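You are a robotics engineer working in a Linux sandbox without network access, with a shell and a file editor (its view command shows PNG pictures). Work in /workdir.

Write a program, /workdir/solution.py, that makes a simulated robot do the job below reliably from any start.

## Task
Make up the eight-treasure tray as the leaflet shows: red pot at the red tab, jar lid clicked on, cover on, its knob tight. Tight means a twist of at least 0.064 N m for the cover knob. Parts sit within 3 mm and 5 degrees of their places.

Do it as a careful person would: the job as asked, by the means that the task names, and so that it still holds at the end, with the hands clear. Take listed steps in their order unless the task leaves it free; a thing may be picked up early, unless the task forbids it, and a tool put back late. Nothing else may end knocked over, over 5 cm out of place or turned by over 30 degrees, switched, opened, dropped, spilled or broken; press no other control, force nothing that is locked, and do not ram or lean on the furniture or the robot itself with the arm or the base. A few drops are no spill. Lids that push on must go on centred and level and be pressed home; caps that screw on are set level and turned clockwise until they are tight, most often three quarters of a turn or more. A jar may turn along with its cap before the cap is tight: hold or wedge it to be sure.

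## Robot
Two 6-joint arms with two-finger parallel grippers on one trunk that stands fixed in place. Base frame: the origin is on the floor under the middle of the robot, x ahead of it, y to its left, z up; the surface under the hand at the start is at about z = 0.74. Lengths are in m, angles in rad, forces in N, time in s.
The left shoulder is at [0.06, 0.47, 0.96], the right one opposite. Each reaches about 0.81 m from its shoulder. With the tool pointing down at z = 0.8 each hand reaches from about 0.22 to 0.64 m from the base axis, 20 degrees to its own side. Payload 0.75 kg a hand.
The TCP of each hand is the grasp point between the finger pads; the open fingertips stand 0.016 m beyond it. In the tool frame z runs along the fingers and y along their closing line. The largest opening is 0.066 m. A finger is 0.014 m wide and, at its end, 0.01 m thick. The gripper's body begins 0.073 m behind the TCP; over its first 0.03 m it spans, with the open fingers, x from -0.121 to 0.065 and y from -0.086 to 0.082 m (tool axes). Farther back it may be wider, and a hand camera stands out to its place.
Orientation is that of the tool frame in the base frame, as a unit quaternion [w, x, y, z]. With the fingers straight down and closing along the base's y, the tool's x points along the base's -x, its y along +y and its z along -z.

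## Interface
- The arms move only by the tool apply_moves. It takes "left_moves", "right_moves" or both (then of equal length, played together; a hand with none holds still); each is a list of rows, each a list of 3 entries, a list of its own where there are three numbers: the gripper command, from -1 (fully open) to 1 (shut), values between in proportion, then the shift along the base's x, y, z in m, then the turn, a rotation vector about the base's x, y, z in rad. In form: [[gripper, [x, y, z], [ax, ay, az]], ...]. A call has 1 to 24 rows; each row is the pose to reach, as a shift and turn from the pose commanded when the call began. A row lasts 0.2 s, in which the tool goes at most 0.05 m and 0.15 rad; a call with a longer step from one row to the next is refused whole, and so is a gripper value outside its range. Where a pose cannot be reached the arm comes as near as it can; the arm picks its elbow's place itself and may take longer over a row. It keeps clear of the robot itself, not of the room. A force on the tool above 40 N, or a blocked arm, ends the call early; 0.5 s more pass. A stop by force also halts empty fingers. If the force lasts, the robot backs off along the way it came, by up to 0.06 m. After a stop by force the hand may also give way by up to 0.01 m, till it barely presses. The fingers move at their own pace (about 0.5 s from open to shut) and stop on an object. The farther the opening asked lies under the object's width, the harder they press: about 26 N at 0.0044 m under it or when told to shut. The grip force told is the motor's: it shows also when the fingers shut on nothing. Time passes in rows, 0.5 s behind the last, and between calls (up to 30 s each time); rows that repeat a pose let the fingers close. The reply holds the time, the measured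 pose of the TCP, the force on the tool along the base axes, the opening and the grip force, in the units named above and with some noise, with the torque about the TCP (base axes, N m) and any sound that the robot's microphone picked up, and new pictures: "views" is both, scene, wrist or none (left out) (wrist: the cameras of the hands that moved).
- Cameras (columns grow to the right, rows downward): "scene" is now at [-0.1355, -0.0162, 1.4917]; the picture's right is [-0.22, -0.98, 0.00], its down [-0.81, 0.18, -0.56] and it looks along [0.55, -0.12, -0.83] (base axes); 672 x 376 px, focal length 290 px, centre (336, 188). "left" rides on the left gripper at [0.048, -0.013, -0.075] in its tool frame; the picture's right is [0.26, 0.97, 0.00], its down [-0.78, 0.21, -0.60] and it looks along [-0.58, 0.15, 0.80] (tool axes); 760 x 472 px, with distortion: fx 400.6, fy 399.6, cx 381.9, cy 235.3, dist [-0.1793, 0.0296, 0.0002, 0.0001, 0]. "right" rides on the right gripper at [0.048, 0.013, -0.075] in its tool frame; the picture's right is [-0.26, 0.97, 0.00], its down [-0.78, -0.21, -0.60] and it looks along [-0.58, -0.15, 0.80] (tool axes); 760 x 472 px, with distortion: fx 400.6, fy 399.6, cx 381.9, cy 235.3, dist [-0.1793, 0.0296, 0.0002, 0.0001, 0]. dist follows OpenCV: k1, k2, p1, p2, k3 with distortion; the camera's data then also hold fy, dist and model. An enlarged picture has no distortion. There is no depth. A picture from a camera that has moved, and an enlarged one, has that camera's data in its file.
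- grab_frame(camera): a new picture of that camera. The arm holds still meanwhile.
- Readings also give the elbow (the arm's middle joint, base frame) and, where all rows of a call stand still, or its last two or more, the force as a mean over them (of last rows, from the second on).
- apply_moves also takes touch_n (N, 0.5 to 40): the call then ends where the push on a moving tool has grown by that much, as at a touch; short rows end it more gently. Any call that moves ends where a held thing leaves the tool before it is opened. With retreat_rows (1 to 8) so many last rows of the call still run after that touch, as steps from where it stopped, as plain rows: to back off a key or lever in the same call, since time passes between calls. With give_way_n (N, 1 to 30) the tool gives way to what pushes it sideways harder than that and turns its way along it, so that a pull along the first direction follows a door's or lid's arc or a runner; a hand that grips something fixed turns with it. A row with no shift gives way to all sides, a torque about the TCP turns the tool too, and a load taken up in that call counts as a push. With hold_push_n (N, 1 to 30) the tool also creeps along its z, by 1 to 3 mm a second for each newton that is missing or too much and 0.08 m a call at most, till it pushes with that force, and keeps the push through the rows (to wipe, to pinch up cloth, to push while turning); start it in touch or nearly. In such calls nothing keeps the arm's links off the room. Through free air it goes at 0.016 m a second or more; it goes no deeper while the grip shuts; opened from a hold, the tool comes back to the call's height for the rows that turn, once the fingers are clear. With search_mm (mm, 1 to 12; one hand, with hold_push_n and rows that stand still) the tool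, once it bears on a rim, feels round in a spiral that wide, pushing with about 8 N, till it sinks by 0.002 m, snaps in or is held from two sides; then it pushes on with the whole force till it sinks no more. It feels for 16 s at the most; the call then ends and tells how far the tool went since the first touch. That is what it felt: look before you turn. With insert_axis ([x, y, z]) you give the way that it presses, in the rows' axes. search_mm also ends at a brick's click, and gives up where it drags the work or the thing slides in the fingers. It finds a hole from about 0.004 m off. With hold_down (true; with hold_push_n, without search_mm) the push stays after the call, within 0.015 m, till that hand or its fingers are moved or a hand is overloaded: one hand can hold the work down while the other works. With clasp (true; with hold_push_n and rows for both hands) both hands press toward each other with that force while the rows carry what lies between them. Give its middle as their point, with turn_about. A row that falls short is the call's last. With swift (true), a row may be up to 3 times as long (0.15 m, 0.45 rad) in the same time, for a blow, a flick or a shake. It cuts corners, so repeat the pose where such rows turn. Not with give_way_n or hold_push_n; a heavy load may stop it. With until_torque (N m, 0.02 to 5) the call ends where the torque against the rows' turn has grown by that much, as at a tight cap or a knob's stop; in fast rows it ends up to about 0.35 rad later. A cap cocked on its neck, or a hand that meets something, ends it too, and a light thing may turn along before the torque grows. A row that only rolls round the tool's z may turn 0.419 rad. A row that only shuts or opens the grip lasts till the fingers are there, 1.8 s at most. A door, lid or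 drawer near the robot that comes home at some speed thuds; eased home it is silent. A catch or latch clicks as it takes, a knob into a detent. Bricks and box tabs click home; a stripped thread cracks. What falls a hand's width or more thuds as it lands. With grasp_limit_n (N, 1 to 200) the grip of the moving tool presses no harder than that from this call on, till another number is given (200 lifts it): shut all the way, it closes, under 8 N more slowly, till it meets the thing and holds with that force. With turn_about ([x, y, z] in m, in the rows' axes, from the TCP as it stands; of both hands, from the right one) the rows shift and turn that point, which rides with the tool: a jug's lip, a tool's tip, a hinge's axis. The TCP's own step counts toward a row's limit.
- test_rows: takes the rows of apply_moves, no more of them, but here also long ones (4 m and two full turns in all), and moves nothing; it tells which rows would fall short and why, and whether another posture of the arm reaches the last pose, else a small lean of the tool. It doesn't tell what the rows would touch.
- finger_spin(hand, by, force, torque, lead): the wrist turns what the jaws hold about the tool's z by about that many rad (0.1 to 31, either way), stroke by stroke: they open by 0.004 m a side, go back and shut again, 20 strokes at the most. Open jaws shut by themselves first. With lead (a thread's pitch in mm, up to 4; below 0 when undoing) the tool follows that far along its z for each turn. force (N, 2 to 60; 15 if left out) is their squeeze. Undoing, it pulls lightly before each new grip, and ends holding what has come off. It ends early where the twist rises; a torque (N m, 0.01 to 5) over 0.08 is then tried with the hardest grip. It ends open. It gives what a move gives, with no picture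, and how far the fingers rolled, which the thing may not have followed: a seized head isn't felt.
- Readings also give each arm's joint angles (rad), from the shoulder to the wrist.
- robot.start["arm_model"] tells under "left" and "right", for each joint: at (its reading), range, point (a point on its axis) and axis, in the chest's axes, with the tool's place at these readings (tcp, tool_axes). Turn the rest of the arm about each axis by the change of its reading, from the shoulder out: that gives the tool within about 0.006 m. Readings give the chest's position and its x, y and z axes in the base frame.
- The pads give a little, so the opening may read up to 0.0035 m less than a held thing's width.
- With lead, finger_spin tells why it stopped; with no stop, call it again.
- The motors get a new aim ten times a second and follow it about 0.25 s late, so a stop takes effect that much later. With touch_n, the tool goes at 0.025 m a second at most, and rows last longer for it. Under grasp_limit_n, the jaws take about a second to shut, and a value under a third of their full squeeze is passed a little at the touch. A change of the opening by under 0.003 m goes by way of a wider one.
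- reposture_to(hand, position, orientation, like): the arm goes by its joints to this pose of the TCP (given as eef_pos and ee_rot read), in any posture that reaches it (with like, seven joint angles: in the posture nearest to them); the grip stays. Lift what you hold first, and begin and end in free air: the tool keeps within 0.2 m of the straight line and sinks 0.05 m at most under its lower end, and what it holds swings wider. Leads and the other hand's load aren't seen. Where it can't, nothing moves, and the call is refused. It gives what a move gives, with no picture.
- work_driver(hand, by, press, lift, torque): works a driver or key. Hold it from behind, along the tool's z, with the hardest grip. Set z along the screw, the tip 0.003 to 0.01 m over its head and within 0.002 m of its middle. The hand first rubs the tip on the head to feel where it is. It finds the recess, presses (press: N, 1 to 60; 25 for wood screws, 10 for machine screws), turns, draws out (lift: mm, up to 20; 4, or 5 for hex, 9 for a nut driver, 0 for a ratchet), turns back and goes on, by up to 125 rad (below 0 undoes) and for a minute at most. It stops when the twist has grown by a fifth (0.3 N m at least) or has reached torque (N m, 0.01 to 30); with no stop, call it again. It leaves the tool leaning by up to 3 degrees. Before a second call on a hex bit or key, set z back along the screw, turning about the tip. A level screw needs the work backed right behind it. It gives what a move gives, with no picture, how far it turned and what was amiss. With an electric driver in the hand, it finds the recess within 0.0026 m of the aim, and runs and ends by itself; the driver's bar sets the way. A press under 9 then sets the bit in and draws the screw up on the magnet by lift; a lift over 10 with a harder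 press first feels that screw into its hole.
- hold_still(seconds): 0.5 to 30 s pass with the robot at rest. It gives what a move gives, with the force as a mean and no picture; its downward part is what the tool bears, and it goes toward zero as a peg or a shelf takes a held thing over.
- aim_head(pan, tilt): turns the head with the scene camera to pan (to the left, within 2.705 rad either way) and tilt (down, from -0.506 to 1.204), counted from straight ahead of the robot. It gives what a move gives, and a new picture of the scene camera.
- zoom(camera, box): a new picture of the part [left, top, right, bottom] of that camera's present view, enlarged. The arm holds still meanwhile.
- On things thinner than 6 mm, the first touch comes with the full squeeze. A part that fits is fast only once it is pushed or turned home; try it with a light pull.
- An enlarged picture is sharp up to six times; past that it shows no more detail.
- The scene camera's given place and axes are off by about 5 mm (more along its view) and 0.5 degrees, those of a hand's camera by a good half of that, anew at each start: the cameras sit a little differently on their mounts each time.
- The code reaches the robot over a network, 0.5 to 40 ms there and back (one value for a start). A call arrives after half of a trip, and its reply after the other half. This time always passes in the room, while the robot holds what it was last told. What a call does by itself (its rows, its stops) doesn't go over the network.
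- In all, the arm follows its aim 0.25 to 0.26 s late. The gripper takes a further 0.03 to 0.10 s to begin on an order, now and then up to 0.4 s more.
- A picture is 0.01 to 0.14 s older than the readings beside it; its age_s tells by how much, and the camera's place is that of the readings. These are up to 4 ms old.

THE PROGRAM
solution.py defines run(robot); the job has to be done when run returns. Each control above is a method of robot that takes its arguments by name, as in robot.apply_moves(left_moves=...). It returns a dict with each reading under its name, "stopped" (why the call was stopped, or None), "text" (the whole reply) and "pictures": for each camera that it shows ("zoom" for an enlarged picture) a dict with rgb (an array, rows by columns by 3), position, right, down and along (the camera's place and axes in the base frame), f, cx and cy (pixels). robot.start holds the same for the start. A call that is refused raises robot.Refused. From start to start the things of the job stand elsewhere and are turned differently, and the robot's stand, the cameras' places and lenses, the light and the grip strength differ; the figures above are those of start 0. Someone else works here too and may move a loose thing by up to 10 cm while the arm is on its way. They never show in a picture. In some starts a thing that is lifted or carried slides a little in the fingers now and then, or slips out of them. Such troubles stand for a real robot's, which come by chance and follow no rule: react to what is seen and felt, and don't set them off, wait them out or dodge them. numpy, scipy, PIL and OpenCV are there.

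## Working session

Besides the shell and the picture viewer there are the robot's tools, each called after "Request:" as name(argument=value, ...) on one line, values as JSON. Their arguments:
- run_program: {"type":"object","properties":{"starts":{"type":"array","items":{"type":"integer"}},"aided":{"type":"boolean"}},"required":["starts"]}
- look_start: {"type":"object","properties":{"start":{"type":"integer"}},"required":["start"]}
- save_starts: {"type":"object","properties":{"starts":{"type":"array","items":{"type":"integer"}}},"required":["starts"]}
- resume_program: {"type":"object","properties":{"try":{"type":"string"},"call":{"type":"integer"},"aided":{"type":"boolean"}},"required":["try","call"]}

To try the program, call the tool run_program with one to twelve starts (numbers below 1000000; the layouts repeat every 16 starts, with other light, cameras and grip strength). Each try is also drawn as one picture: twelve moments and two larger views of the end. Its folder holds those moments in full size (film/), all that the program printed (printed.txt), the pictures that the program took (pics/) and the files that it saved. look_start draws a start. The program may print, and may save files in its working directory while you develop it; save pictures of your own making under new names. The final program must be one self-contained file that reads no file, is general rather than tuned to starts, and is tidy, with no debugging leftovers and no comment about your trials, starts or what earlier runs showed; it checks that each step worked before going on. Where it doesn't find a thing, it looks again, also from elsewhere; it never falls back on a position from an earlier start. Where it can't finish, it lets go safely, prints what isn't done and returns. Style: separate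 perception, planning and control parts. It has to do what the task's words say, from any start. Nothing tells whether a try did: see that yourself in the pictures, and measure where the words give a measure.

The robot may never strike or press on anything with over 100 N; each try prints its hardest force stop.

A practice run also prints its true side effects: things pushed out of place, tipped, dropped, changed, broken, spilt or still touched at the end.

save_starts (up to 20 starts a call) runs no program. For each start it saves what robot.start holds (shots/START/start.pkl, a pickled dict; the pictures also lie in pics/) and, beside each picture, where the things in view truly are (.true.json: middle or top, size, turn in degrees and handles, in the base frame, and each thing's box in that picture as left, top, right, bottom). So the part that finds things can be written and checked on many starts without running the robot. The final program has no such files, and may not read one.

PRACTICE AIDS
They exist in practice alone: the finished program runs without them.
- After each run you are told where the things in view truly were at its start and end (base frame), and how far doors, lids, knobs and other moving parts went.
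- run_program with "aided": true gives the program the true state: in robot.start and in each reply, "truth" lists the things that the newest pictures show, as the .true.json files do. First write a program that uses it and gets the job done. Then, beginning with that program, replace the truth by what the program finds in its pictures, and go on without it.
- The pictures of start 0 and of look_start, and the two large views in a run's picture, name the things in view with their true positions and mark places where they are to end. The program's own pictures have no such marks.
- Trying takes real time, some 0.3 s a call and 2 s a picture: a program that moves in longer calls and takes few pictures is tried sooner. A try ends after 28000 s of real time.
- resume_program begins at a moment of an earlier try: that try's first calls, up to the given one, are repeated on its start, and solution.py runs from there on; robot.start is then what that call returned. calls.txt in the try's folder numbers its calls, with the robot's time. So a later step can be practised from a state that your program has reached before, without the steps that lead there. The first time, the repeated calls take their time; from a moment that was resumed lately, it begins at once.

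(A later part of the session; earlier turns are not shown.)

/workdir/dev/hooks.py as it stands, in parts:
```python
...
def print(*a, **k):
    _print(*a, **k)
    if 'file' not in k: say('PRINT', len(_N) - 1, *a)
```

```bash
cd /workdir && cat runs/038_start229/printed.txt | cut -c1-400 | tail -30; wc -l runs/038_start229/calls.txt; sed -n 1,256p src/50_skills.py
```

```text
The tray is made up and its knob is tight.
1357 runs/038_start229/calls.txt


# ======================================================================================================
# Control: skills
# ======================================================================================================

class Hands:
    """Moves the arms about, grips things and sets them down, always by what the hand's camera shows."""

    LIGHT_GRIP, FIRM_GRIP = 10, 19  # N
    TIGHT_TWIST = 0.11  # N m; well over what is asked, as the reading is coarse
    SHORT_TURN = 6 * DEG

    def __init__(self, kit, arms, eyes, planner):
        self.kit, self.arms, self.eyes, self.planner = kit, arms, eyes, planner
        self.working = None

    def travel(self, arm, pose):
        if self.working is not arm:
            self.park()
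            self.working = arm
        for run_of_joints in self.planner.path(arm, pose):
            arm.follow(run_of_joints, 0.12 if arm.load else 0.22)

    def park(self):
        if self.working:
            self.travel(self.working, self.working.calibration.true_pose(self.working.rest))
            self.working = None

    def learn_mount(self, arm):
        """Turns the resting hand about until its camera has seen the fingertips well."""
        pictures = []
        for roll in (0.6, -0.6, 1.2, -1.2, 0.0):
            pictures.append(self.eyes.picture_from(arm))
            mount, share = self.eyes.find_mount(arm, pictures)
            if share > 0.88:
                break
            arm.swing_to(arm.rest + [0, 0, 0, 0, -0.3, roll])
        if share > 0.6:
            arm.mount = mount

    def look_over(self, arm, x, y):
        """Looks down on a place of the table with a hand's camera, by which the arm also learns where it is."""
        self.travel(arm, self.planner.lookout(arm, x, y))
        self.eyes.look(arm)

    def look_at(self, arm, thing, with_head, glance=False):
        """Looks at a thing that may have moved a little, and makes sure that nothing round it has been put elsewhere.
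        Where the hand misses what the head still sees, the arm may be wrong about itself. Gives what stays amiss."""
        amiss = self.eyes.look(arm, thing, with_head=with_head)
        if glance or amiss:
            self.check_round(arm, thing.pose)
        if thing in amiss or self.kit.tray in amiss:
            arm.calibration.loosen()
            amiss = self.eyes.look(arm, thing, with_head=with_head)
        return amiss

    def sight(self, arm, thing, glance=False):
        """Makes sure that a thing is as it is taken to be."""
        amiss = self.look_at(arm, thing, thing.askew or thing.placed and not glance, glance)
        if thing.placed:
            thing.placed = thing not in amiss and self.kit.sits(thing)
            if not thing.placed:
                raise Trouble(f"the {thing.name} does not sit in its place")
            self.kit.seat(thing)
        elif self.eyes.mistook(thing):
            raise Changed(f"the {thing.name} is turned another way than it seemed")
        if thing in amiss:
            raise Trouble(f"the {thing.name} is not where it should be")
        if thing.askew and self.kit.sits(thing):
            self.kit.seat(thing)
            raise Changed(f"the {thing.name} has settled into its place")

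    def check_round(self, arm, pose):
        for thing in self.eyes.glance(pose[:3, 3], arm.load):
            raise Changed(f"the {thing.name} has been moved")

    def reach(self, leg):
        """Brings the open fingers round a thing's handle."""
        arm, thing = leg.arm, leg.thing
        arm.wanted_gap = leg.gap
        self.travel(arm, self.planner.viewpoint(arm, thing.pose @ leg.grip))
        self.sight(arm, thing, glance=True)
        arm.go(leg.hover(thing.pose @ leg.grip, 0.004), 0.06)
        self.sight(arm, thing)
        arm.settle(leg.hover(thing.pose @ leg.grip), 0.0012)
        arm.go(thing.pose @ leg.grip, 0.03)
        self.close_in(leg)

    def close_in(self, leg):
        leg.arm.settle(leg.thing.pose @ leg.grip, 0.0012, 2)
        if leg.arm.miss(leg.thing.pose @ leg.grip) > 0.0035:
            raise Trouble(f"the fingers did not get round the {leg.thing.name}")

    def grip(self, leg, squeeze=200):
        arm, thing = leg.arm, leg.thing
        arm.set_gap(0.0, grasp_limit_n=squeeze)
        if not max(0.001, leg.width - 0.004) < arm.gap < leg.width + 0.003:
            raise Trouble(f"the fingers shut to {arm.gap * 1000:.1f} mm on the {thing.name}")

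    def take(self, leg):
        arm, thing = leg.arm, leg.thing
        self.reach(leg)
        self.grip(leg)
        gripped = inverse(arm.tool) @ thing.pose @ leg.grip
        squared_up = np.r_[0, -carry(gripped, PAD)[1], 0, np.cross(gripped[:3, 1], [0, 1, 0])]
        arm.load, arm.hold = thing, twisted(gripped, squared_up, carry(gripped, PAD)) @ inverse(leg.grip)
        self.eyes.look(arm)

    def let_go(self, leg):
        """Opens the fingers, draws them back and looks where the thing has come to rest."""
        arm, thing = leg.arm, leg.thing
        held, goal, arm.load = arm.tool @ arm.hold, self.goal_of(leg), None
        arm.set_gap(leg.gap)
        self.kit.put(thing, turned(pose_of([*held[:2, 3], goal[2, 3]], goal[:3, :3]), yaw_of(held @ inverse(goal))))
        thing.placed = leg.spot is None
        self.draw_back(leg)

    def draw_back(self, leg):
        arm, tool = leg.arm, leg.arm.tool
        arm.go(leg.hover(tool, 0.002), 0.04)
        arm.go(self.planner.viewpoint(arm, tool), 0.08)
        self.sight(arm, leg.thing)

    def goal_of(self, leg):
        return turned(self.kit.place_of(leg.thing), leg.turn) if leg.spot is None else leg.spot

    def over(self, leg, height, offset=(0, 0, 0)):
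        """The tool's pose that holds the load at a height over its goal, with an offset along the load's axes."""
        return raised(self.goal_of(leg), height) @ pose_of(offset) @ inverse(leg.arm.hold)

    def height_of(self, leg):
        return leg.arm.tool[2, 3] - self.over(leg, 0)[2, 3]

    def carry_over(self, leg, height):
        """Lifts the load and carries it to a height over its goal."""
        leg.arm.go(raised(leg.arm.tool, 0.015), 0.04)
        self.travel(leg.arm, self.over(leg, height))
        self.sight_load(leg)

    def sight_load(self, leg):
        """Looks how the load sits in the fingers, and makes sure that its goal is as it was."""
        arm, tray = leg.arm, self.kit.tray
        if not arm.holding:
            raise Trouble(f"the {leg.thing.name} has slipped out of the fingers")
        if leg.spot is not None:
            self.eyes.look(arm)
            self.check_round(arm, leg.spot)
        elif amiss := set(self.look_at(arm, tray, with_head=True)) & {leg.thing, tray}:
            raise Trouble(f"the {amiss.pop().name} is not where it should be")

    def move_to_spot(self, leg):
        self.take(leg)
        self.put_down(leg)

    def put_down(self, leg):
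        self.carry_over(leg, 0.06)
        if self.lower_till_it_bears(leg) > 0.025:
            self.planner.give_up(leg.spot)
            raise Trouble(f"something is in the way of the {leg.thing.name}")
        self.let_go(leg)

    def lower_till_it_bears(self, leg):
        """Lowers the load in short steps, and gives the height over its goal at which it stops."""
        for height in np.arange(-0.002, self.height_of(leg) - 0.004, 0.006)[::-1]:
            before = self.height_of(leg)
            leg.arm.go(self.over(leg, height), 0.03, free=False)
            if self.height_of(leg) > max(before - 0.002, height + 0.004):
                break
        return self.height_of(leg)

    def move_into_tray(self, leg):
        self.take(leg)
        self.carry_over(leg, leg.thing.depth + 0.022)
        self.lower_in(leg)
        self.let_go(leg)
        self.planner.troubles.clear()

    def lower_in(self, leg):
        """Lowers the load into its place. Where it does not go down it is lifted again."""
        for _ in range(3):
            leg.arm.go(self.over(leg, leg.thing.depth + 0.008))
            self.sight_load(leg)
            if self.feel_onto_stud(leg) if leg.thing is self.kit.knob else self.slide_in(leg):
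                return
        raise Trouble(f"the {leg.thing.name} does not go down into its place")

    def feel_onto_stud(self, leg):
        """Sets the knob down on the stud's end, in one place after another, until it sinks over it."""
        arm, highest = leg.arm, 0.0
        for offset in np.vstack([np.zeros((2, 3)), ring(0.0012, 0, 5), ring(0.0023, 0, 8)]):
            arm.settle(self.over(leg, 0.007, offset), 0.0007)
            arm.go(self.over(leg, -0.0015, offset), 0.015, free=False)
            highest = max(highest, self.height_of(leg))
            if self.height_of(leg) < np.clip(highest - 0.002, 0.001, 0.002):
                return True
            arm.go(self.over(leg, 0.008, offset), free=False)
        return False

    def slide_in(self, leg):
        """Lowers the load all the way, if it goes; a pot keeps inward until it is past the tray's lip."""
        depth, inward = leg.thing.depth, np.array([0.002, 0, 0]) * (leg.thing in self.kit.pots)
        leg.arm.settle(self.over(leg, depth + 0.005, inward), 0.0008)
        return self.ease_down(leg, max(0, depth - 0.008), 0.75 * inward) and self.ease_down(leg, -0.002, 0.2 * inward)

    def ease_down(self, leg, height, offset):
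        """Lowers the load to a height, working it round a little if it catches. Tells whether it got there."""
        arm, goal = leg.arm, self.over(leg, height, offset)
        arm.go(goal, 0.02, free=False)
        if self.height_of(leg) > height + 0.005:
            circle = [self.over(leg, self.height_of(leg) - 0.004, offset + aside) for aside in ring(0.002, 0, 8)]
            arm.follow(arm.calibration.joints_for(np.array(circle + [goal])), 0.008, free=False)
        return self.height_of(leg) < height + 0.006

    def drag_tray(self, leg):
        self.take(leg)
        for _ in range(3):
            leg.arm.go(leg.spot @ inverse(leg.arm.hold), 0.02, free=False)
        self.let_go(leg)

    def press_lid(self, leg):
        """Presses the middle of the lid with the shut fingertips, harder and harder, until it is heard to snap. A lid
        that has snapped as it was set down is pressed home all the same."""
        arm, lid, sounds = leg.arm, leg.thing, self.eyes.link.sounds
        arm.wanted_gap = 0.012
        self.travel(arm, raised(lid.pose @ leg.grip, 0.012))
        self.sight(arm, lid)
        arm.settle(raised(lid.pose @ leg.grip, 0.005), 0.0012)
        arm.go(raised(lid.pose @ leg.grip, -0.002), 0.02, free=False)
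        touch, snaps = arm.tool, sounds.count("snap")
        for force in range(6, 23 if snaps else 31, 4):
            if sounds.count("snap") == snaps:
                arm.go(touch, force=-force * UP, free=False)
        arm.go(raised(touch, 0.02), 0.04, free=False)
        if "snap" not in sounds:
            raise Trouble("the jar lid does not click")

    def turn(self, leg, angle, speed, force=0.0, pull=np.zeros(3)):
        """Turns the hand clockwise about the upright through the thing that it is to grip, following the thread and
        shifting by `pull`."""
        arm, start = leg.arm, leg.arm.tool
        middle = carry(start, inverse(leg.grip)[:3, 3])
        way = np.r_[pull - THREAD_PITCH * angle / (2 * np.pi) * UP, -angle * UP]
        arc = [twisted(start, share * way, middle) for share in np.linspace(0, 1, 31)]
        arm.follow(arm.calibration.joints_for(np.array(arc)), speed, -force * UP, free=False)

    def turn_back(self, leg):
        """Opens the fingers and brings them round the knob to the beginning of a stroke."""
        arm, knob = leg.arm, leg.thing
        arm.set_gap(leg.gap)
        angle = (yaw_of(knob.pose @ leg.grip @ inverse(arm.tool)) + 0.5) % (2 * np.pi) - 0.5
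        arc = [turned(knob.pose, -turn) @ leg.grip for turn in np.linspace(angle, 0, 31)]
        arm.follow(arm.calibration.joints_for(np.array(arc)), 0.2)
        self.sight(arm, knob)
        self.close_in(leg)
```

```bash
cd /workdir && head -c 1500 runs/038_start229/calls.txt; echo; tail -n 40 runs/038_start229/calls.txt | cut -c1-220; cat dev/hooks.py
```

```text
1 2.4 s reposture_to
2 3.9 s reposture_to
3 3.9 s grab_frame
4 5.2 s reposture_to
5 5.2 s grab_frame
6 5.4 s grab_frame
7 6.6 s aim_head
8 6.7 s zoom
9 6.7 s zoom
10 6.8 s zoom
11 6.9 s zoom
12 18.2 s apply_moves
13 18.2 s grab_frame
14 24.0 s apply_moves
15 27.4 s apply_moves
16 27.4 s grab_frame
17 34.5 s apply_moves
18 34.6 s grab_frame
19 34.9 s zoom
20 36.7 s apply_moves
21 36.7 s grab_frame
22 38.0 s apply_moves
23 40.0 s apply_moves
24 41.6 s apply_moves
25 41.6 s grab_frame
26 42.9 s apply_moves
27 44.1 s apply_moves
28 49.2 s apply_moves
29 50.2 s apply_moves
30 50.2 s grab_frame
31 50.3 s zoom
32 51.6 s zoom
33 53.4 s apply_moves
34 53.4 s grab_frame
35 53.5 s zoom
36 54.2 s zoom
37 55.5 s apply_moves
38 56.5 s apply_moves
39 57.4 s apply_moves
40 58.3 s apply_moves
41 59.9 s apply_moves
42 61.0 s apply_moves
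43 63.0 s apply_moves
44 64.8 s apply_moves
45 66.5 s apply_moves
46 66.5 s grab_frame
47 66.7 s zoom
48 70.0 s apply_moves
49 70.1 s grab_frame
50 70.4 s zoom
51 72.3 s apply_moves
52 72.4 s grab_frame
53 73.5 s apply_moves
54 74.9 s apply_moves
55 76.0 s apply_moves
56 76.0 s grab_frame
57 77.4 s apply_moves
58 78.5 s apply_moves
59 81.1 s apply_moves
60 81.1 s grab_frame
61 81.2 s zoom
62 83.2 s apply_moves
63 83.3 s grab_frame
64 83.4 s zoom
65 84.0 s zoom
66 85.5 s apply_moves
67 86.5 s apply_moves
68 87.8 s apply_moves
69 89.0 s apply_moves
70 91.4 s apply_moves
71 92.8 s apply_moves
72 94.5 s apply_moves
73 94.6 s grab_frame
74 94.7 s zoom
75 96.6 s appl
1318 1740.5 s hold_still
1319 1741.5 s hold_still
1320 1742.6 s hold_still
1321 1743.6 s hold_still
1322 1744.6 s hold_still
1323 1747.0 s apply_moves
1324 1748.4 s apply_moves
1325 1748.4 s grab_frame
1326 1748.5 s zoom
1327 1751.3 s apply_moves
1328 1752.6 s apply_moves
1329 1754.2 s apply_moves
1330 1755.2 s hold_still
1331 1756.2 s hold_still
1332 1757.3 s hold_still
1333 1758.3 s hold_still
1334 1759.3 s hold_still
1335 1760.9 s apply_moves
1336 1761.9 s hold_still
1337 1763.0 s hold_still
1338 1764.0 s hold_still
1339 1765.0 s hold_still
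1340 1766.1 s hold_still
1341 1767.6 s apply_moves
1342 1768.7 s hold_still
1343 1769.7 s hold_still
1344 1770.7 s hold_still
1345 1771.8 s hold_still
1346 1772.8 s hold_still
1347 1773.9 s apply_moves
1348 1775.3 s apply_moves
1349 1775.3 s grab_frame
1350 1775.4 s zoom
1351 1779.0 s apply_moves
1352 1779.9 s apply_moves
1353 1781.3 s apply_moves
1354 1782.8 s apply_moves
1355 1782.9 s grab_frame
1356 1783.0 s zoom
1357 1788.7 s apply_moves


# ---- development only ----
import pickle, time
np.set_printoptions(precision=1, suppress=True, linewidth=220)
_N = [0]
_LOG = open('dev.txt', 'w')
def say(*a):
    print(*a, file=_LOG, flush=True)
def mm(v): return np.round(np.asarray(v) * 1e3, 1)
def show(T): return '%s %s' % (mm(T[:3, 3] - TABLE_Z * UP), np.round(vector_of(T[:3, :3]) / DEG, 1))
def draw(view, fit, scale=1):
    im = np.clip(view.image * 190, 0, 255).astype(np.uint8)[..., ::-1].copy()
    im[view.blind > 0] = im[view.blind > 0] * 0.7 + [60, 0, 0]
    for s in fit.sightings:
        if s.view is not view: continue
        px, _ = s.in_picture(); m, w = s.misses(2.0); ok = (abs(m) < 1.3) & (w > 0.15)
        for u, o in zip(px, ok):
            cv2.circle(im, tuple(np.round(u * 16).astype(int)), 14, (0, 255, 0) if o else (255, 0, 255), -1, cv2.LINE_AA, 4)
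    return im
_NAMES = {'tray': 'lacquer tray', 'cover': 'tray cover'}
def true_of(link, thing):
    for t in link.readings.get('truth') or []:
        if t['name'] == _NAMES.get(thing.name, thing.name.replace(' pot', ' snack pot')): return t
_ffh, _refine = Eyes.fit_from_hand, Fit.refine
_LASTFIT = [None]
def refine(self, *a, **k):
    _LASTFIT[0] = self; return _refine(self, *a, **k)
Fit.refine = refine
def ffh(self, *a):
    r = _ffh(self, *a); self.fit = _LASTFIT[0]; return r
Eyes.fit_from_hand = ffh
Eyes.hand_view = property(lambda self: self.last_views[0])
_look = Eyes.look
_PICS = []
def look(self, arm, *doubtful, with_head=False):
    before = arm.tool; t0 = time.process_time()
    state = dict(poses=[t.pose for t in self.kit.things], placed=[t.placed for t in self.kit.things], side=arm.side, shoulder=arm.chain.shoulder, joints=arm.joints, gap=arm.gap,
                 cal=(arm.calibration.state.copy(), arm.calibration.covariance.copy(), arm.calibration.last_joints), mount=arm.mount, hold=arm.hold,
                 load=arm.load and arm.load.name, doubtful=[t.name for t in doubtful])
    head = (self.head.pose, self.head.doubt, {k: (v if k != 'rgb' else v.shape) for k, v in self.head_picture.items()}); _PICS.clear()
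    amiss = _look(self, arm, *doubtful, with_head=with_head); _N[0] += 1
    enc = lambda p: {k: (v if k != 'rgb' else cv2.imencode('.png', v)[1]) for k, v in p.items()}
    if with_head: state.update(head=head, zoom=enc(_PICS[-1][0]['zoom']))
    state.update(picture=enc(_PICS[-1 - with_head][0][arm.side]), white=self.hand_view.white, truth=_PICS[-1][1],
                 after=[t.pose for t in self.kit.things], camera=self.hand_view.camera.pose)
    pickle.dump(state, open('look%03d.pkl' % _N[0], 'wb'))
    cv2.imwrite('look%03d.jpg' % _N[0], np.vstack([np.pad(draw(v, self.fit), ((0, 0), (0, 760 - v.size[0]), (0, 0))) for v in self.fit.views]))
    d = twist_between(before, arm.tool)
    say('  look%03d t=%.0f %s corr' % (_N[0], self.link.readings['time_s'], arm.side), mm(d[:3]), np.round(d[3:] / DEG, 1), 'sd', mm(np.sqrt(np.diag(self.hand_view.camera.covariance))[:3]),
        ' '.join('%s:%d/%d' % (t.name.replace('seed ', '').replace('jar ', '').replace('cover ', '')[:3], self.fit.support(t)[0], self.fit.expected(t)) for t in self.kit.found() if self.fit.expected(t) > 10),
        'AMISS %s' % [t.name for t in amiss] if amiss else '', '%.1fs' % (time.process_time() - t0))
    return amiss
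Eyes.look = look
def tsay(link, *things):
    for th in things:
        t = true_of(link, th)
        say('     ', th.name, 'est', show(th.pose) if th.pose is not None else None, 'true', t and (t['centre'], t['yaw'], t['tilt'], t['foot_top_z']))
_call = Link.call
def call(self, control, **a):
    r = _call(self, control, **a); _N.append(0)
    if control == 'grab_frame' and (g := np.mean(r['pictures'][a['camera']]['rgb'].min(axis=2) >= 250)) > 0.05: say('    glare %.2f' % g)
    if control in ('zoom', 'grab_frame'): _PICS.append((r['pictures'], r.get('truth')))
    extra = [l for l in r['text'].split('\n') if not l.startswith(('time_s', 'left_', 'right_', 'chest', 'head pan', 'left joints', 'right joints', 'taken')) and l.strip()]
    if (extra and control != 'zoom') or r.get('stopped'): say('  call', len(_N) - 1, control, r.get('stopped'), extra)
    return r
Link.call = call
def traced(cls, name):
    f = getattr(cls, name)
    def g(self, *a, **k):
        leg = a[0] if a and isinstance(a[0], Leg) else None
        say('[%d] %s' % (len(_N) - 1, name), '%s %s lean %.0f %s' % (leg.thing.name, leg.arm.side, np.arcsin(leg.grip[2, 0]) / -DEG, '' if leg.spot is None else show(leg.spot)) if leg and name in ('reach',) else '')
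        r = f(self, *a, **k)
        if leg and name in ('take', 'let_go', 'lower_in'):
            say('   ', name, 'done gap %.1f' % (leg.arm.gap * 1e3), 'F', leg.arm.reading('contact_force'), 'h %.1f' % (self.height_of(leg) * 1e3) if name == 'lower_in' else 'rel ' + show(raised(inverse(self.goal_of(leg)) @ leg.thing.pose, TABLE_Z)) if name == 'let_go' else ''); tsay(self.eyes.link, leg.thing)
        return r
    setattr(cls, name, g)
for _n in ('reach', 'take', 'let_go', 'lower_in', 'press_lid', 'run_down', 'tighten', 'get_clear'): traced(Hands, _n)
_settle = Arm.settle
def settle(self, pose, *a, **k):
    n = len(_N); m = self.miss(pose); _settle(self, pose, *a, **k); say('    settle %.1f -> %s in %d' % (m * 1e3, mm(twist_between(self.tool, pose)), len(_N) - n))
Arm.settle = settle
_JOB = []
_ji = Job.__init__
def ji(self, robot): _ji(self, robot); _JOB.append(self)
Job.__init__ = ji
def save_state(H):
    st = dict(things=[(t.pose, t.placed) for t in H.kit.things], foreign=H.eyes.foreign, bench=np.packbits(H.planner.bench), head=(H.eyes.head.pose, H.eyes.head.doubt, {k: (v if k != 'rgb' else v.shape) for k, v in H.eyes.head_picture.items()}),
              arms=[{k: v for k, v in vars(a).items() if k not in ('link', 'load', 'chain', 'calibration')} | dict(cal={k: v for k, v in vars(a.calibration).items() if k != 'chain'}, load=a.load and a.load.name) for a in H.arms],
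              readings={k: v for k, v in H.eyes.link.readings.items() if k not in ('pictures', 'truth')}, working=H.working and H.working.side, sounds=H.eyes.link.sounds, shifted=_JOB[-1].tray_shifted, settled=_JOB[-1].tray_settled)
    pickle.dump(st, open('state%d.pkl' % (len(_N) - 1), 'wb'))
def load_state(robot, blob):
    import base64, zlib
    st = pickle.loads(zlib.decompress(base64.b64decode(blob)))
    link = Link(robot); link.readings = st['readings'] | link.readings; kit = Kit(); eyes = Eyes(link, kit); eyes.foreign = st['foreign']
    eyes.head = Body(st['head'][0], doubt=st['head'][1]); eyes.head_picture = st['head'][2] | dict(rgb=np.full(st['head'][2]['rgb'], 128, np.uint8))
    for t, (p, pl) in zip(kit.things, st['things']): t.pose, t.placed = p, pl
    arms = []
    for d in st['arms']:
        a = Arm.__new__(Arm); vars(a).update(d); a.link = link; a.chain = Chain(a.side, link.readings); a.calibration = Calibration(a.chain); vars(a.calibration).update(d['cal'])
        a.load = next((t for t in kit.things if t.name == d['load']), None); arms.append(a)
    pl = Planner(kit, arms, eyes); pl.bench = np.unpackbits(st['bench'])[:pl.bench.size].reshape(pl.bench.shape)
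    H = Hands(kit, arms, eyes, pl); H.working = next((a for a in arms if a.side == st['working']), None); link.sounds = st.get('sounds', [])
    _N.extend([0] * RESUME_AT)
    eyes.seen.update(kit.things[1:]); job = Job.__new__(Job); job.link, job.kit, job.eyes, job.arms, job.planner, job.hands = link, kit, eyes, arms, pl, H
    job.ready = True; job.failures = collections.Counter(); job.knob_tight = False; job.lid_clicked = 'snap' in link.sounds; job.tray_shifted = st.get('shifted', np.zeros(3)); job.tray_settled = st.get('settled', kit.tray.pose[:3, 3])
    _JOB.append(job)
    return job
_reach = Hands.reach
def reach(self, leg): save_state(self); _reach(self, leg)
Hands.reach = reach
_MOVES = []
_follow = Arm.follow
def follow(self, path, speed, force=np.zeros(3), free=True):
    rec = dict(side=self.side, q0=self.joints, aim0=self.chain.solve(self.aim), path=np.array(path), speed=speed, force=force, free=free, bias=self.bias.copy(), load=self.load and self.load.name, call=len(_N), shoulder=self.chain.shoulder)
    _follow(self, path, speed, force, free)
    rec.update(q1=self.joints, aim1=self.chain.solve(self.aim), F=self.reading('contact_force'), T=self.reading('torque')); _MOVES.append(rec)
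    if np.any(force): say('     push', -force[2], self.reading('contact_force'), mm(self.tool[:3, 3]))
    if not free and self.load and self.load.name == 'cover knob' and speed == 0.015: say('     hop h %.1f' % (_JOB[-1].hands.height_of(Leg(self.load, self, None, 0.01)) * 1e3), mm((self.tool @ self.hold - _JOB[-1].kit.place_of(self.load))[:3, 3]), self.reading('contact_force'))
    if len(_MOVES) % 10 == 0: pickle.dump(_MOVES, open('moves.pkl', 'wb'))
Arm.follow = follow
_glance = Eyes.glance
def glance(self, middle, load=None):
    t0 = time.process_time(); moved = _glance(self, middle, load); say('  glance', [t.name for t in moved], '%.1fs' % (time.process_time() - t0)); tsay(self.link, *moved); return moved
Eyes.glance = glance
_twist = Arm.twist
def twist(self):
    t = _twist(self); say('    twist %.3f gap %.1f grasp %.1f' % (t, self.gap * 1e3, self.reading('grasp_force'))); return t
Arm.twist = twist
_tb = Hands.turn_back
def tb(self, leg):
    _tb(self, leg); k, c, t = (true_of(self.eyes.link, x) for x in (self.kit.knob, self.kit.cover, self.kit.tray))
    say('    stroke: travel %.1f' % (self.kit.knob_travel() * 1e3), k and (k['centre'], k['yaw'], k['foot_top_z'][0]), c and (c['yaw'], c['tilt']), t and (t['centre'], t['yaw']))
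Hands.turn_back = tb
_st = Planner.strokes
def strokes(self, knob):
    leg, swing = _st(self, knob); say('strokes', leg.arm.side, 'swing %.0f' % (swing / DEG)); return leg, swing
Planner.strokes = strokes
_sv = Eyes.survey
def survey(self):
    before = [t.pose for t in self.kit.things]; t0 = time.process_time(); _sv(self); say('[%d] survey %.1fs' % (len(_N) - 1, time.process_time() - t0))
    if any(b is not None for b in before): tsay(self.link, *[t for t, b in zip(self.kit.things, before) if b is None or t.pose is None or length((b - t.pose)[:3, 3]) > 0.005])
Eyes.survey = survey
_fd = Eyes.find
def find(self, things, views):
    t0 = time.process_time(); s = _fd(self, things, views)
    if things: say('  find', len(views), ['%s %.2f %s' % (t.name, v, t.pose is not None and show(t.pose)) for t, v in s.items() if len(s) < 5 or v < 0.8], '%.1fs' % (time.process_time() - t0))
    return s
Eyes.find = find
_print = print
def print(*a, **k):
    _print(*a, **k)
    if 'file' not in k: say('PRINT', len(_N) - 1, *a)
```

Request:
run_program(starts=[250,252,253,255,260,263])

```text
start 250: the program ran to its end; ended at 1041 s after 697 calls; force stops 0; side effects: none; picture: runs/039_start250/film.png
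truly, at the start (base frame, m): lacquer tray middle [0.505, 0.075, 0.755], turned -90.0 degrees; red snack pot middle [0.322, -0.029, 0.765], turned -73.0 degrees; teal snack pot middle [0.47, -0.102, 0.765], turned -89.0 degrees; orange snack pot middle [0.311, 0.436, 0.765], turned -93.0 degrees; purple snack pot middle [0.322, 0.199, 0.765], turned -94.0 degrees; yellow snack pot middle [0.581, -0.182, 0.765], turned -18.0 degrees; blue snack pot middle [0.33, 0.083, 0.765], turned -94.0 degrees; pink snack pot middle [0.306, -0.162, 0.765], turned 178.0 degrees; green snack pot middle [0.31, 0.323, 0.765], turned -89.0 degrees; seed jar middle [0.365, -0.277, 0.763], turned -84.0 degrees; tray cover middle [0.521, 0.35, 0.767], turned -90.0 degrees; jar lid middle [0.486, -0.284, 0.746], turned 82.0 degrees; cover knob middle [0.701, -0.275, 0.753], turned -56.0 degrees; side board middle [0.47, -0.47, 0.795], turned -90.0 degrees; label rail middle [0.428, -0.47, 0.771], turned -90.0 degrees; cone shelf middle [0.331, -0.47, 0.757], turned -90.0 degrees
truly, at the end (base frame, m): lacquer tray middle [0.506, 0.073, 0.755], turned -90.0 degrees; red snack pot middle [0.444, 0.074, 0.771], turned -90.0 degrees; teal snack pot middle [0.465, 0.024, 0.771], turned -45.0 degrees; orange snack pot middle [0.515, 0.003, 0.771], turned -1.0 degrees; purple snack pot middle [0.564, 0.024, 0.771], turned 45.0 degrees; yellow snack pot middle [0.586, 0.073, 0.771], turned 90.0 degrees; blue snack pot middle [0.565, 0.124, 0.771], turned 135.0 degrees; pink snack pot middle [0.515, 0.144, 0.771], turned 180.0 degrees; green snack pot middle [0.465, 0.124, 0.771], turned -135.0 degrees; seed jar middle [0.515, 0.074, 0.769], turned 169.0 degrees; tray cover middle [0.515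, 0.073, 0.789], turned -91.0 degrees; jar lid middle [0.515, 0.074, 0.792], turned -145.0 degrees; cover knob middle [0.515, 0.073, 0.82], turned 21.0 degrees; express label middle [0.437, 0.68, 0.815], turned -90.0 degrees; cone shelf middle [0.331, -0.47, 0.757], turned -90.0 degrees; shelf rest middle [0.331, -0.47, 0.747], turned -90.0 degrees
truly, parts that move: gift box right inner wall turns from 90 (shut) to 0 (open) degrees: 0 at the start, 0 to 0 on the way, 0 at the end
Could not put the seed jar in its place: the right arm was stopped: stopped in row 14 (right hand): the held thing left the tool; the commanded pose is now the measured one.
Planning anew: the seed jar has been moved.
The tray is made up and its knob is tight.

start 252: the program ran to its end; ended at 1394 s after 950 calls; force stops 0; side effects: none; picture: runs/039_start252/film.png
truly, at the start (base frame, m): lacquer tray middle [0.505, -0.025, 0.755], turned -90.0 degrees; red snack pot middle [0.33, -0.128, 0.765], turned -87.0 degrees; teal snack pot middle [0.437, -0.243, 0.765], turned -83.0 degrees; orange snack pot middle [0.325, 0.392, 0.765], turned -110.0 degrees; purple snack pot middle [0.323, 0.094, 0.765], turned -89.0 degrees; yellow snack pot middle [0.541, -0.268, 0.765], turned -99.0 degrees; blue snack pot middle [0.325, -0.016, 0.765], turned -85.0 degrees; pink snack pot middle [0.333, -0.262, 0.765], turned -90.0 degrees; green snack pot middle [0.31, 0.232, 0.765], turned -97.0 degrees; seed jar middle [0.37, -0.368, 0.763], turned 44.0 degrees; tray cover middle [0.513, 0.244, 0.767], turned -89.0 degrees; jar lid middle [0.471, -0.373, 0.746], turned 164.0 degrees; cover knob middle [0.587, -0.37, 0.753], turned -40.0 degrees
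truly, at the end (base frame, m): lacquer tray middle [0.502, -0.027, 0.755], turned -91.0 degrees; red snack pot middle [0.44, -0.026, 0.771], turned -91.0 degrees; teal snack pot middle [0.46, -0.076, 0.771], turned -46.0 degrees; orange snack pot middle [0.51, -0.097, 0.771], turned -1.0 degrees; purple snack pot middle [0.56, -0.078, 0.771], turned 44.0 degrees; yellow snack pot middle [0.581, -0.027, 0.771], turned 89.0 degrees; blue snack pot middle [0.561, 0.023, 0.771], turned 135.0 degrees; pink snack pot middle [0.512, 0.044, 0.771], turned 180.0 degrees; green snack pot middle [0.462, 0.023, 0.771], turned -136.0 degrees; seed jar middle [0.51, -0.026, 0.769], turned -16.0 degrees; tray cover middle [0.51, -0.027, 0.789], turned 178.0 degrees; jar lid middle [0.51, -0.026, 0.792], turned -75.0 degrees; cover knob middle [0.51, -0.027, 0.82], turned 17.0 degrees; express label middle [0.437, 0.58, 0.815], turned -90.0 degrees; cone shelf middle [0.331, -0.57, 0.757], turned -90.0 degrees; shelf rest middle [0.331, -0.57, 0.747], turned -90.0 degrees
truly, parts that move: gift box right inner wall turns from 90 (shut) to 0 (open) degrees: 0 at the start, 0 to 0 on the way, 0 at the end; gift box right wall top turns from 90 (shut) to 0 (open) degrees: 0 at the start, 0 to 0 on the way, 0 at the end
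Could not put the jar lid in its place: the jar lid does not sit in its place.
Could not tighten the cover knob: the fingers did not get round the cover knob.
The tray is made up and its knob is tight.

start 253: the program ran to its end; ended at 1166 s after 808 calls; force stops 0; side effects: none; picture: runs/039_start253/film.png
truly, at the start (base frame, m): lacquer tray middle [0.505, -0.025, 0.755], turned -90.0 degrees; red snack pot middle [0.329, -0.134, 0.765], turned -89.0 degrees; teal snack pot middle [0.51, -0.253, 0.765], turned 0.0 degrees; orange snack pot middle [0.284, 0.319, 0.765], turned 160.0 degrees; purple snack pot middle [0.31, 0.092, 0.765], turned -87.0 degrees; yellow snack pot middle [0.72, -0.315, 0.765], turned -123.0 degrees; blue snack pot middle [0.319, -0.023, 0.765], turned -99.0 degrees; pink snack pot middle [0.366, -0.27, 0.765], turned -174.0 degrees; green snack pot middle [0.34, 0.207, 0.765], turned -90.0 degrees; seed jar middle [0.394, -0.364, 0.763], turned -77.0 degrees; tray cover middle [0.521, 0.25, 0.767], turned -90.0 degrees; jar lid middle [0.527, -0.351, 0.746], turned 71.0 degrees; cover knob middle [0.725, -0.406, 0.753], turned 25.0 degrees; side board middle [0.47, -0.57, 0.795], turned -90.0 degrees; label rail middle [0.428, -0.57, 0.771], turned -90.0 degrees; cone shelf middle [0.331, -0.57, 0.757], turned -90.0 degrees
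truly, at the end (base frame, m): lacquer tray middle [0.485, -0.054, 0.755], turned -90.0 degrees; red snack pot middle [0.424, -0.054, 0.771], turned -90.0 degrees; teal snack pot middle [0.444, -0.103, 0.771], turned -45.0 degrees; orange snack pot middle [0.494, -0.124, 0.771], turned 0.0 degrees; purple snack pot middle [0.544, -0.104, 0.771], turned 45.0 degrees; yellow snack pot middle [0.565, -0.054, 0.771], turned 90.0 degrees; blue snack pot middle [0.544, -0.003, 0.771], turned 135.0 degrees; pink snack pot middle [0.494, 0.017, 0.771], turned 180.0 degrees; green snack pot middle [0.444, -0.004, 0.771], turned -135.0 degrees; seed jar middle [0.494, -0.053, 0.769], turned -102.0 degrees; tray cover middle [0.494, -0.054, 0.789], turned -46.0 degrees; jar lid middle [0.494, -0.053, 0.793], turned 80.0 degrees; cover knob middle [0.494, -0.054, 0.82], turned 40.0 degrees; express label middle [0.437, 0.58, 0.815], turned -90.0 degrees; cone shelf middle [0.331, -0.57, 0.757], turned -90.0 degrees; shelf rest middle [0.331, -0.57, 0.747], turned -90.0 degrees
truly, parts that move: gift box right inner wall turns from 90 (shut) to 0 (open) degrees: 0 at the start, 0 to 0 on the way, 0 at the end; gift box right wall top turns from 90 (shut) to 0 (open) degrees: 0 at the start, 0 to 0 on the way, 0 at the end
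The tray is made up and its knob is tight.

start 255: the program ran to its end; ended at 1459 s after 1072 calls; force stops 0; side effects: none; picture: runs/039_start255/film.png
truly, at the start (base frame, m): lacquer tray middle [0.555, -0.125, 0.755], turned -90.0 degrees; red snack pot middle [0.34, -0.216, 0.765], turned -177.0 degrees; teal snack pot middle [0.507, -0.345, 0.765], turned -127.0 degrees; orange snack pot middle [0.367, 0.262, 0.765], turned 156.0 degrees; purple snack pot middle [0.374, -0.002, 0.765], turned -91.0 degrees; yellow snack pot middle [0.643, -0.34, 0.765], turned 96.0 degrees; blue snack pot middle [0.381, -0.107, 0.765], turned -94.0 degrees; pink snack pot middle [0.369, -0.371, 0.765], turned 13.0 degrees; green snack pot middle [0.37, 0.109, 0.765], turned -84.0 degrees; seed jar middle [0.366, -0.476, 0.763], turned 151.0 degrees; tray cover middle [0.558, 0.154, 0.767], turned -93.0 degrees; jar lid middle [0.533, -0.463, 0.746], turned 169.0 degrees; cover knob middle [0.716, -0.478, 0.753], turned -65.0 degrees; side board middle [0.52, -0.67, 0.795], turned -90.0 degrees; label rail middle [0.478, -0.67, 0.771], turned -90.0 degrees; cone shelf middle [0.381, -0.67, 0.757], turned -90.0 degrees
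truly, at the end (base frame, m): lacquer tray middle [0.548, -0.131, 0.755], turned -92.0 degrees; red snack pot middle [0.486, -0.13, 0.771], turned -92.0 degrees; teal snack pot middle [0.505, -0.18, 0.771], turned -47.0 degrees; orange snack pot middle [0.554, -0.202, 0.771], turned -2.0 degrees; purple snack pot middle [0.605, -0.183, 0.771], turned 43.0 degrees; yellow snack pot middle [0.628, -0.133, 0.771], turned 88.0 degrees; blue snack pot middle [0.609, -0.084, 0.771], turned 133.0 degrees; pink snack pot middle [0.56, -0.061, 0.771], turned 178.0 degrees; green snack pot middle [0.509, -0.08, 0.771], turned -137.0 degrees; seed jar middle [0.556, -0.132, 0.769], turned 115.0 degrees; tray cover middle [0.557, -0.132, 0.789], turned -93.0 degrees; jar lid middle [0.556, -0.132, 0.792], turned 156.0 degrees; cover knob middle [0.557, -0.132, 0.82], turned -6.0 degrees; express label middle [0.487, 0.48, 0.815], turned -90.0 degrees; gift box right inner wall middle [0.364, 0.536, 0.741], turned to 0.0 degrees (shut 90.0, open 0.0); gift box right wall top middle [0.364, 0.575, 0.741], turned to 0.0 degrees (shut 90.0, open 0.0)
truly, parts that move: gift box right inner wall turns from 90 (shut) to 0 (open) degrees: 0 at the start, 0 to 0 on the way, 0 at the end; gift box right wall top turns from 90 (shut) to 0 (open) degrees: 0 at the start, 0 to 0 on the way, 0 at the end
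The tray is made up and its knob is tight.

start 260: the program ran to its end; ended at 1470 s after 1011 calls; force stops 0; side effects: none; picture: runs/039_start260/film.png
truly, at the start (base frame, m): lacquer tray middle [0.605, 0.075, 0.755], turned -90.0 degrees; red snack pot middle [0.395, -0.039, 0.765], turned 25.0 degrees; teal snack pot middle [0.558, -0.129, 0.765], turned -73.0 degrees; orange snack pot middle [0.42, 0.423, 0.765], turned -171.0 degrees; purple snack pot middle [0.419, 0.195, 0.765], turned -94.0 degrees; yellow snack pot middle [0.681, -0.153, 0.765], turned -71.0 degrees; blue snack pot middle [0.424, 0.078, 0.765], turned -99.0 degrees; pink snack pot middle [0.393, -0.232, 0.765], turned 21.0 degrees; green snack pot middle [0.429, 0.304, 0.765], turned -92.0 degrees; seed jar middle [0.498, -0.238, 0.763], turned -157.0 degrees; tray cover middle [0.613, 0.336, 0.767], turned -91.0 degrees; jar lid middle [0.615, -0.275, 0.746], turned -89.0 degrees; cover knob middle [0.708, -0.261, 0.753], turned 36.0 degrees; toothpick pot middle [0.426, -0.83, 0.769], turned -90.0 degrees; yellow sample cone middle [0.437, -0.985, 0.806], turned -90.0 degrees; cone shelf middle [0.431, -0.47, 0.757], turned -90.0 degrees
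truly, at the end (base frame, m): lacquer tray middle [0.569, 0.095, 0.755], turned -90.0 degrees; red snack pot middle [0.507, 0.094, 0.771], turned -90.0 degrees; teal snack pot middle [0.528, 0.045, 0.771], turned -45.0 degrees; orange snack pot middle [0.578, 0.024, 0.771], turned 0.0 degrees; purple snack pot middle [0.627, 0.045, 0.771], turned 46.0 degrees; yellow snack pot middle [0.648, 0.094, 0.771], turned 90.0 degrees; blue snack pot middle [0.627, 0.145, 0.771], turned 135.0 degrees; pink snack pot middle [0.578, 0.165, 0.771], turned -180.0 degrees; green snack pot middle [0.527, 0.144, 0.771], turned -135.0 degrees; seed jar middle [0.577, 0.095, 0.769], turned -93.0 degrees; tray cover middle [0.577, 0.095, 0.789], turned -91.0 degrees; jar lid middle [0.577, 0.095, 0.792], turned 2.0 degrees; cover knob middle [0.577, 0.095, 0.82], turned 21.0 degrees; cone shelf middle [0.431, -0.47, 0.757], turned -90.0 degrees; shelf rest middle [0.431, -0.47, 0.747], turned -90.0 degrees; express label middle [0.537, 0.68, 0.815], turned -90.0 degrees
truly, parts that move: gift box right inner wall turns from 90 (shut) to 0 (open) degrees: 0 at the start, 0 to 0 on the way, 0 at the end; gift box right wall top turns from 90 (shut) to 0 (open) degrees: 0 at the start, 0 to 0 on the way, 0 at the end
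Could not put the red pot in its place: the fingers did not get round the red pot.
Could not put the teal pot in its place: the right arm was stopped: stopped in row 3 (right hand): the held thing left the tool; the commanded pose is now the measured one.
Could not put the orange pot in its place: the left arm was stopped: stopped in row 3 (left hand): the held thing left the tool; the commanded pose is now the measured one.
The tray is made up and its knob is tight.

start 263: the program ran to its end; ended at 1200 s after 784 calls; force stops 0; side effects: none; picture: runs/039_start263/film.png
truly, at the start (base frame, m): lacquer tray middle [0.554, 0.025, 0.755], turned -90.0 degrees; red snack pot middle [0.365, -0.081, 0.765], turned -89.0 degrees; teal snack pot middle [0.495, -0.159, 0.765], turned -4.0 degrees; orange snack pot middle [0.335, 0.416, 0.765], turned 82.0 degrees; purple snack pot middle [0.38, 0.146, 0.765], turned -92.0 degrees; yellow snack pot middle [0.622, -0.19, 0.765], turned 127.0 degrees; blue snack pot middle [0.361, 0.034, 0.765], turned -91.0 degrees; pink snack pot middle [0.388, -0.191, 0.765], turned -91.0 degrees; green snack pot middle [0.364, 0.266, 0.765], turned -84.0 degrees; seed jar middle [0.405, -0.285, 0.763], turned -15.0 degrees; tray cover middle [0.555, 0.284, 0.767], turned -90.0 degrees; jar lid middle [0.525, -0.299, 0.746], turned -173.0 degrees; cover knob middle [0.666, -0.411, 0.753], turned -140.0 degrees; cone shelf middle [0.381, -0.52, 0.757], turned -90.0 degrees; side board middle [0.52, -0.52, 0.795], turned -90.0 degrees; label rail middle [0.478, -0.52, 0.771], turned -90.0 degrees
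truly, at the end (base frame, m): lacquer tray middle [0.527, 0.061, 0.755], turned -91.0 degrees; red snack pot middle [0.465, 0.062, 0.771], turned -90.0 degrees; teal snack pot middle [0.486, 0.011, 0.771], turned -45.0 degrees; orange snack pot middle [0.536, -0.01, 0.771], turned -1.0 degrees; purple snack pot middle [0.586, 0.01, 0.771], turned 44.0 degrees; yellow snack pot middle [0.606, 0.06, 0.771], turned 89.0 degrees; blue snack pot middle [0.587, 0.11, 0.771], turned 135.0 degrees; pink snack pot middle [0.537, 0.131, 0.771], turned 180.0 degrees; green snack pot middle [0.487, 0.111, 0.771], turned -136.0 degrees; seed jar middle [0.536, 0.061, 0.769], turned -155.0 degrees; tray cover middle [0.536, 0.061, 0.789], turned -92.0 degrees; jar lid middle [0.536, 0.061, 0.792], turned -82.0 degrees; cover knob middle [0.536, 0.061, 0.82], turned -5.0 degrees; cone shelf middle [0.381, -0.52, 0.757], turned -90.0 degrees; express label middle [0.487, 0.63, 0.815], turned -90.0 degrees; shelf rest middle [0.381, -0.52, 0.747], turned -90.0 degrees
truly, parts that move: gift box right inner wall turns from 90 (shut) to 0 (open) degrees: 0 at the start, 0 to 0 on the way, 0 at the end; gift box right wall top turns from 90 (shut) to 0 (open) degrees: 0 at the start, 0 to 0 on the way, 0 at the end
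The tray is made up and its knob is tight.
```

```bash
cd /workdir && cat > tmp/chk39.py <<'E'
import numpy as np
R={
250:dict(tray=(.506,.073,-90),pots=[(.444,.074,-90),(.465,.024,-45),(.515,.003,-1),(.564,.024,45),(.586,.073,90),(.565,.124,135),(.515,.144,180),(.465,.124,-135)],mid=[(.515,.074),(.515,.073),(.515,.074),(.515,.073)]),
252:dict(tray=(.502,-.027,-91),pots=[(.44,-.026,-91),(.46,-.076,-46),(.51,-.097,-1),(.56,-.078,44),(.581,-.027,89),(.561,.023,135),(.512,.044,180),(.462,.023,-136)],mid=[(.51,-.026),(.51,-.027),(.51,-.026),(.51,-.027)]),
253:dict(tray=(.485,-.054,-90),pots=[(.424,-.054,-90),(.444,-.103,-45),(.494,-.124,0),(.544,-.104,45),(.565,-.054,90),(.544,-.003,135),(.494,.017,180),(.444,-.004,-135)],mid=[(.494,-.053),(.494,-.054),(.494,-.053),(.494,-.054)]),
255:dict(tray=(.548,-.131,-92),pots=[(.486,-.13,-92),(.505,-.18,-47),(.554,-.202,-2),(.605,-.183,43),(.628,-.133,88),(.609,-.084,133),(.56,-.061,178),(.509,-.08,-137)],mid=[(.556,-.132),(.557,-.132),(.556,-.132),(.557,-.132)]),
260:dict(tray=(.569,.095,-90),pots=[(.507,.094,-90),(.528,.045,-45),(.578,.024,0),(.627,.045,46),(.648,.094,90),(.627,.145,135),(.578,.165,-180),(.527,.144,-135)],mid=[(.577,.095)]*4),
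263:dict(tray=(.527,.061,-91),pots=[(.465,.062,-90),(.486,.011,-45),(.536,-.01,-1),(.586,.01,44),(.606,.06,89),(.587,.11,135),(.537,.131,180),(.487,.111,-136)],mid=[(.536,.061)]*4)}
for s,r in R.items():
    x,y,a=r['tray']; t=np.radians(a+90); o=np.array([x,y])+0.0085*np.array([np.cos(t),np.sin(t)])
    d=[];e=[]
    for k,(px,py,pa) in enumerate(r['pots']):
        b=t+np.pi+k*np.pi/4
        d.append(np.hypot(*(np.array([px,py])-o-0.0705*np.array([np.cos(b),np.sin(b)]))))
        e.append(abs((pa-a-45*k+180)%360-180))
    print(s,'pots max %.1f mm, %d deg'%(max(d)*1e3,max(e)),'middle max %.1f mm'%(1e3*max(np.hypot(*(np.array(m)-o)) for m in r['mid'])))
E
python3 tmp/chk39.py; for s in 250 252 253 255 260 263; do echo $s; grep -c hold_still runs/039_start$s/calls.txt; done
```

```text
250 pots max 1.3 mm, 1 deg middle max 1.1 mm
252 pots max 1.4 mm, 1 deg middle max 1.3 mm
253 pots max 1.3 mm, 0 deg middle max 1.1 mm
255 pots max 1.3 mm, 0 deg middle max 0.9 mm
260 pots max 1.1 mm, 1 deg middle max 0.5 mm
263 pots max 1.8 mm, 1 deg middle max 0.5 mm
250
25
252
25
253
25
255
325
260
25
263
25
```

View /workdir/runs/039_start252/film.png

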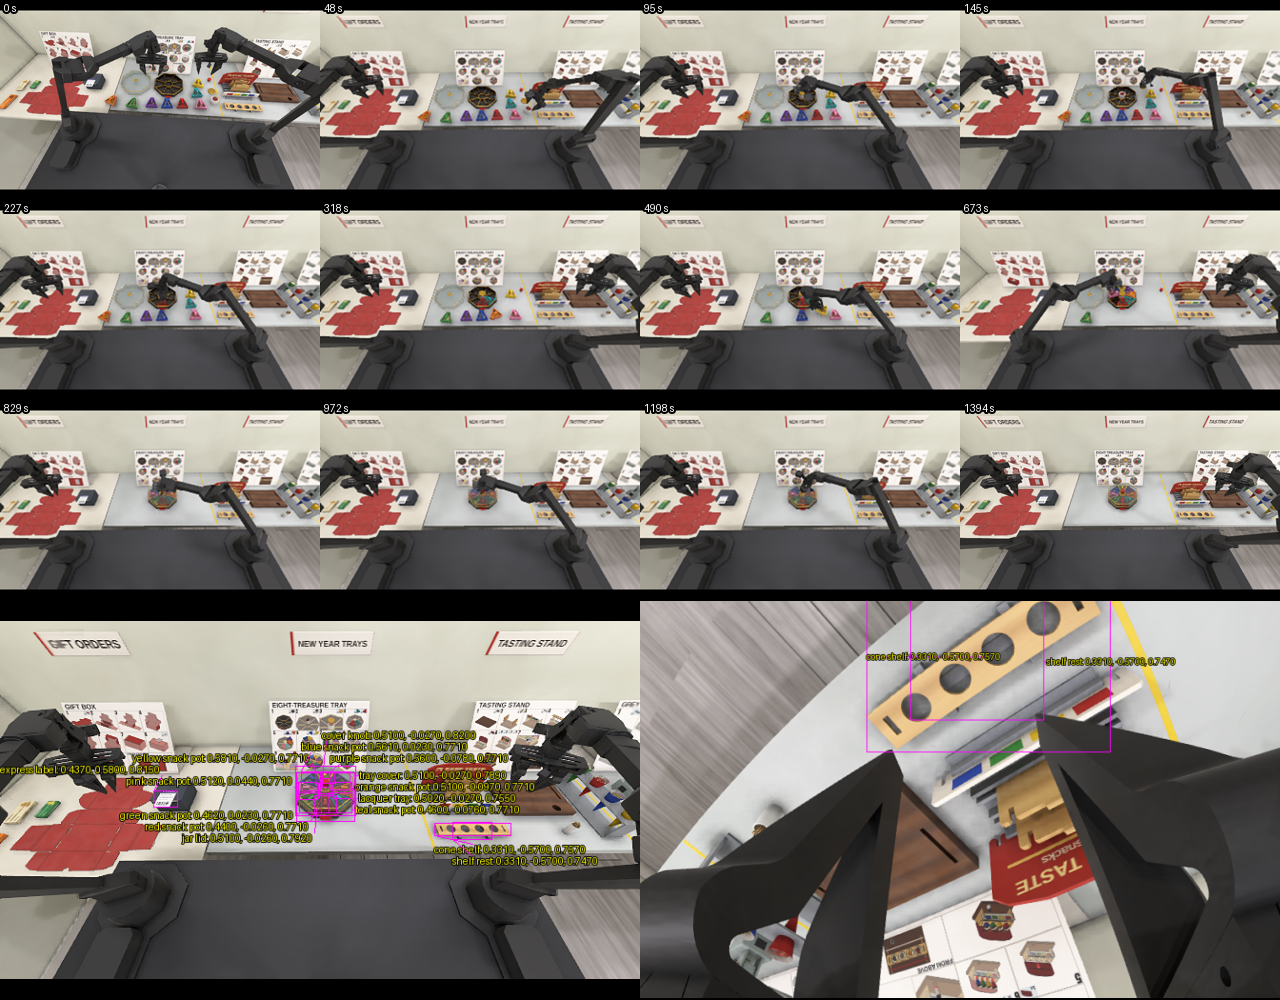

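```bash
cd /workdir && cp solution.py tmp/solution_039.py && python3 - <<'E'
import itertools
for s in ('038_start229','039_start255','039_start250'):
    L=[l.split()[-1] for l in open(f'runs/{s}/calls.txt')]
    i=L.index('hold_still')
    out=[];n=0
    for c in L[i:]:
        if c=='hold_still': n+=1
        elif c=='grab_frame' and n: out.append(n//5); n=0
    print(s,out)
E
grep -n "THREAD_" src/*.py | head; grep -n "def twist" -A14 src/40_arm.py; grep -n "def knob_travel" -A6 src/*.py; grep -n "def strokes" -A28 src/30_planner.py; dev/mk.sh dev/hooks.py
```

```text
038_start229 [3, 10, 10, 10, 10, 10, 10, 10, 10, 3, 3]
039_start255 [3, 10, 10, 10, 10, 10, 10, 1, 1]
039_start250 [3, 1, 1]
src/15_models.py:12:THREAD_LENGTH, THREAD_PITCH = 0.006, 0.001
src/22_things.py:142:        lowest = -0.003 - THREAD_LENGTH * (thing is self.knob)
src/50_skills.py:243:        way = np.r_[pull - THREAD_PITCH * angle / (2 * np.pi) * UP, -angle * UP]
src/50_skills.py:262:        for _ in range(strokes * round(2 * THREAD_LENGTH / THREAD_PITCH)):
src/50_skills.py:268:            if THREAD_LENGTH - 2 * THREAD_PITCH < travels[-1] < travels[0] + 0.4 * THREAD_PITCH:
137:    def twist(self):
138-        """The clockwise twist that the wrist bears, its own friction included, as a mean over some readings."""
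139-        torques = [self.link.call("hold_still", seconds=0.5)[f"{self.side}_torque"] for _ in range(5)]
140-        return -np.mean(torques, axis=0) @ self.tool[:3, 2]
141-
142-    def set_gap(self, gap, **options):
143-        self.wanted_gap = gap
144-        self.command([self.aim] * 2, **options)
src/22_things.py:152:    def knob_travel(self):
src/22_things.py-153-        return self.place_of(self.knob)[2, 3] - self.knob.pose[2, 3]
384:    def strokes(self, knob):
385-        """The leg by which the knob on its stud is gripped for a stroke, and how far the hand can turn from there."""
386-        (grips, widths), site, options = self.grips(knob.handle), self.site_without(knob), []
387-        for arm in self.arms:
388-            costs = self.costs(arm, knob.pose @ grips, knob.handle.widest_gap, site)
389-            for count in range(2, 11):
390-                worst = np.max([np.roll(costs, k, axis=0) for k in range(count + 1)], axis=0)
391-                options += [(cost + 2.5 / count, Leg(knob, arm, grips[index], widths[0]), self.AZIMUTHS[count])
392-                            for cost, index in cheapest(worst, 1)]
393-        if not options:
394-            raise Trouble(f"the {knob.name} is out of reach")
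395-        return min(options, key=lambda option: option[0])[1:]
396-
397-
398-def cheapest(costs, count):
399-    """The lowest finite entries of an array, as (cost, index)."""
400-    flat = costs.ravel()
401-    finite = np.flatnonzero(np.isfinite(flat))
402-    return [(flat[k], np.unravel_index(k, costs.shape)) for k in finite[np.argsort(flat[finite])[:count]]]
built
```

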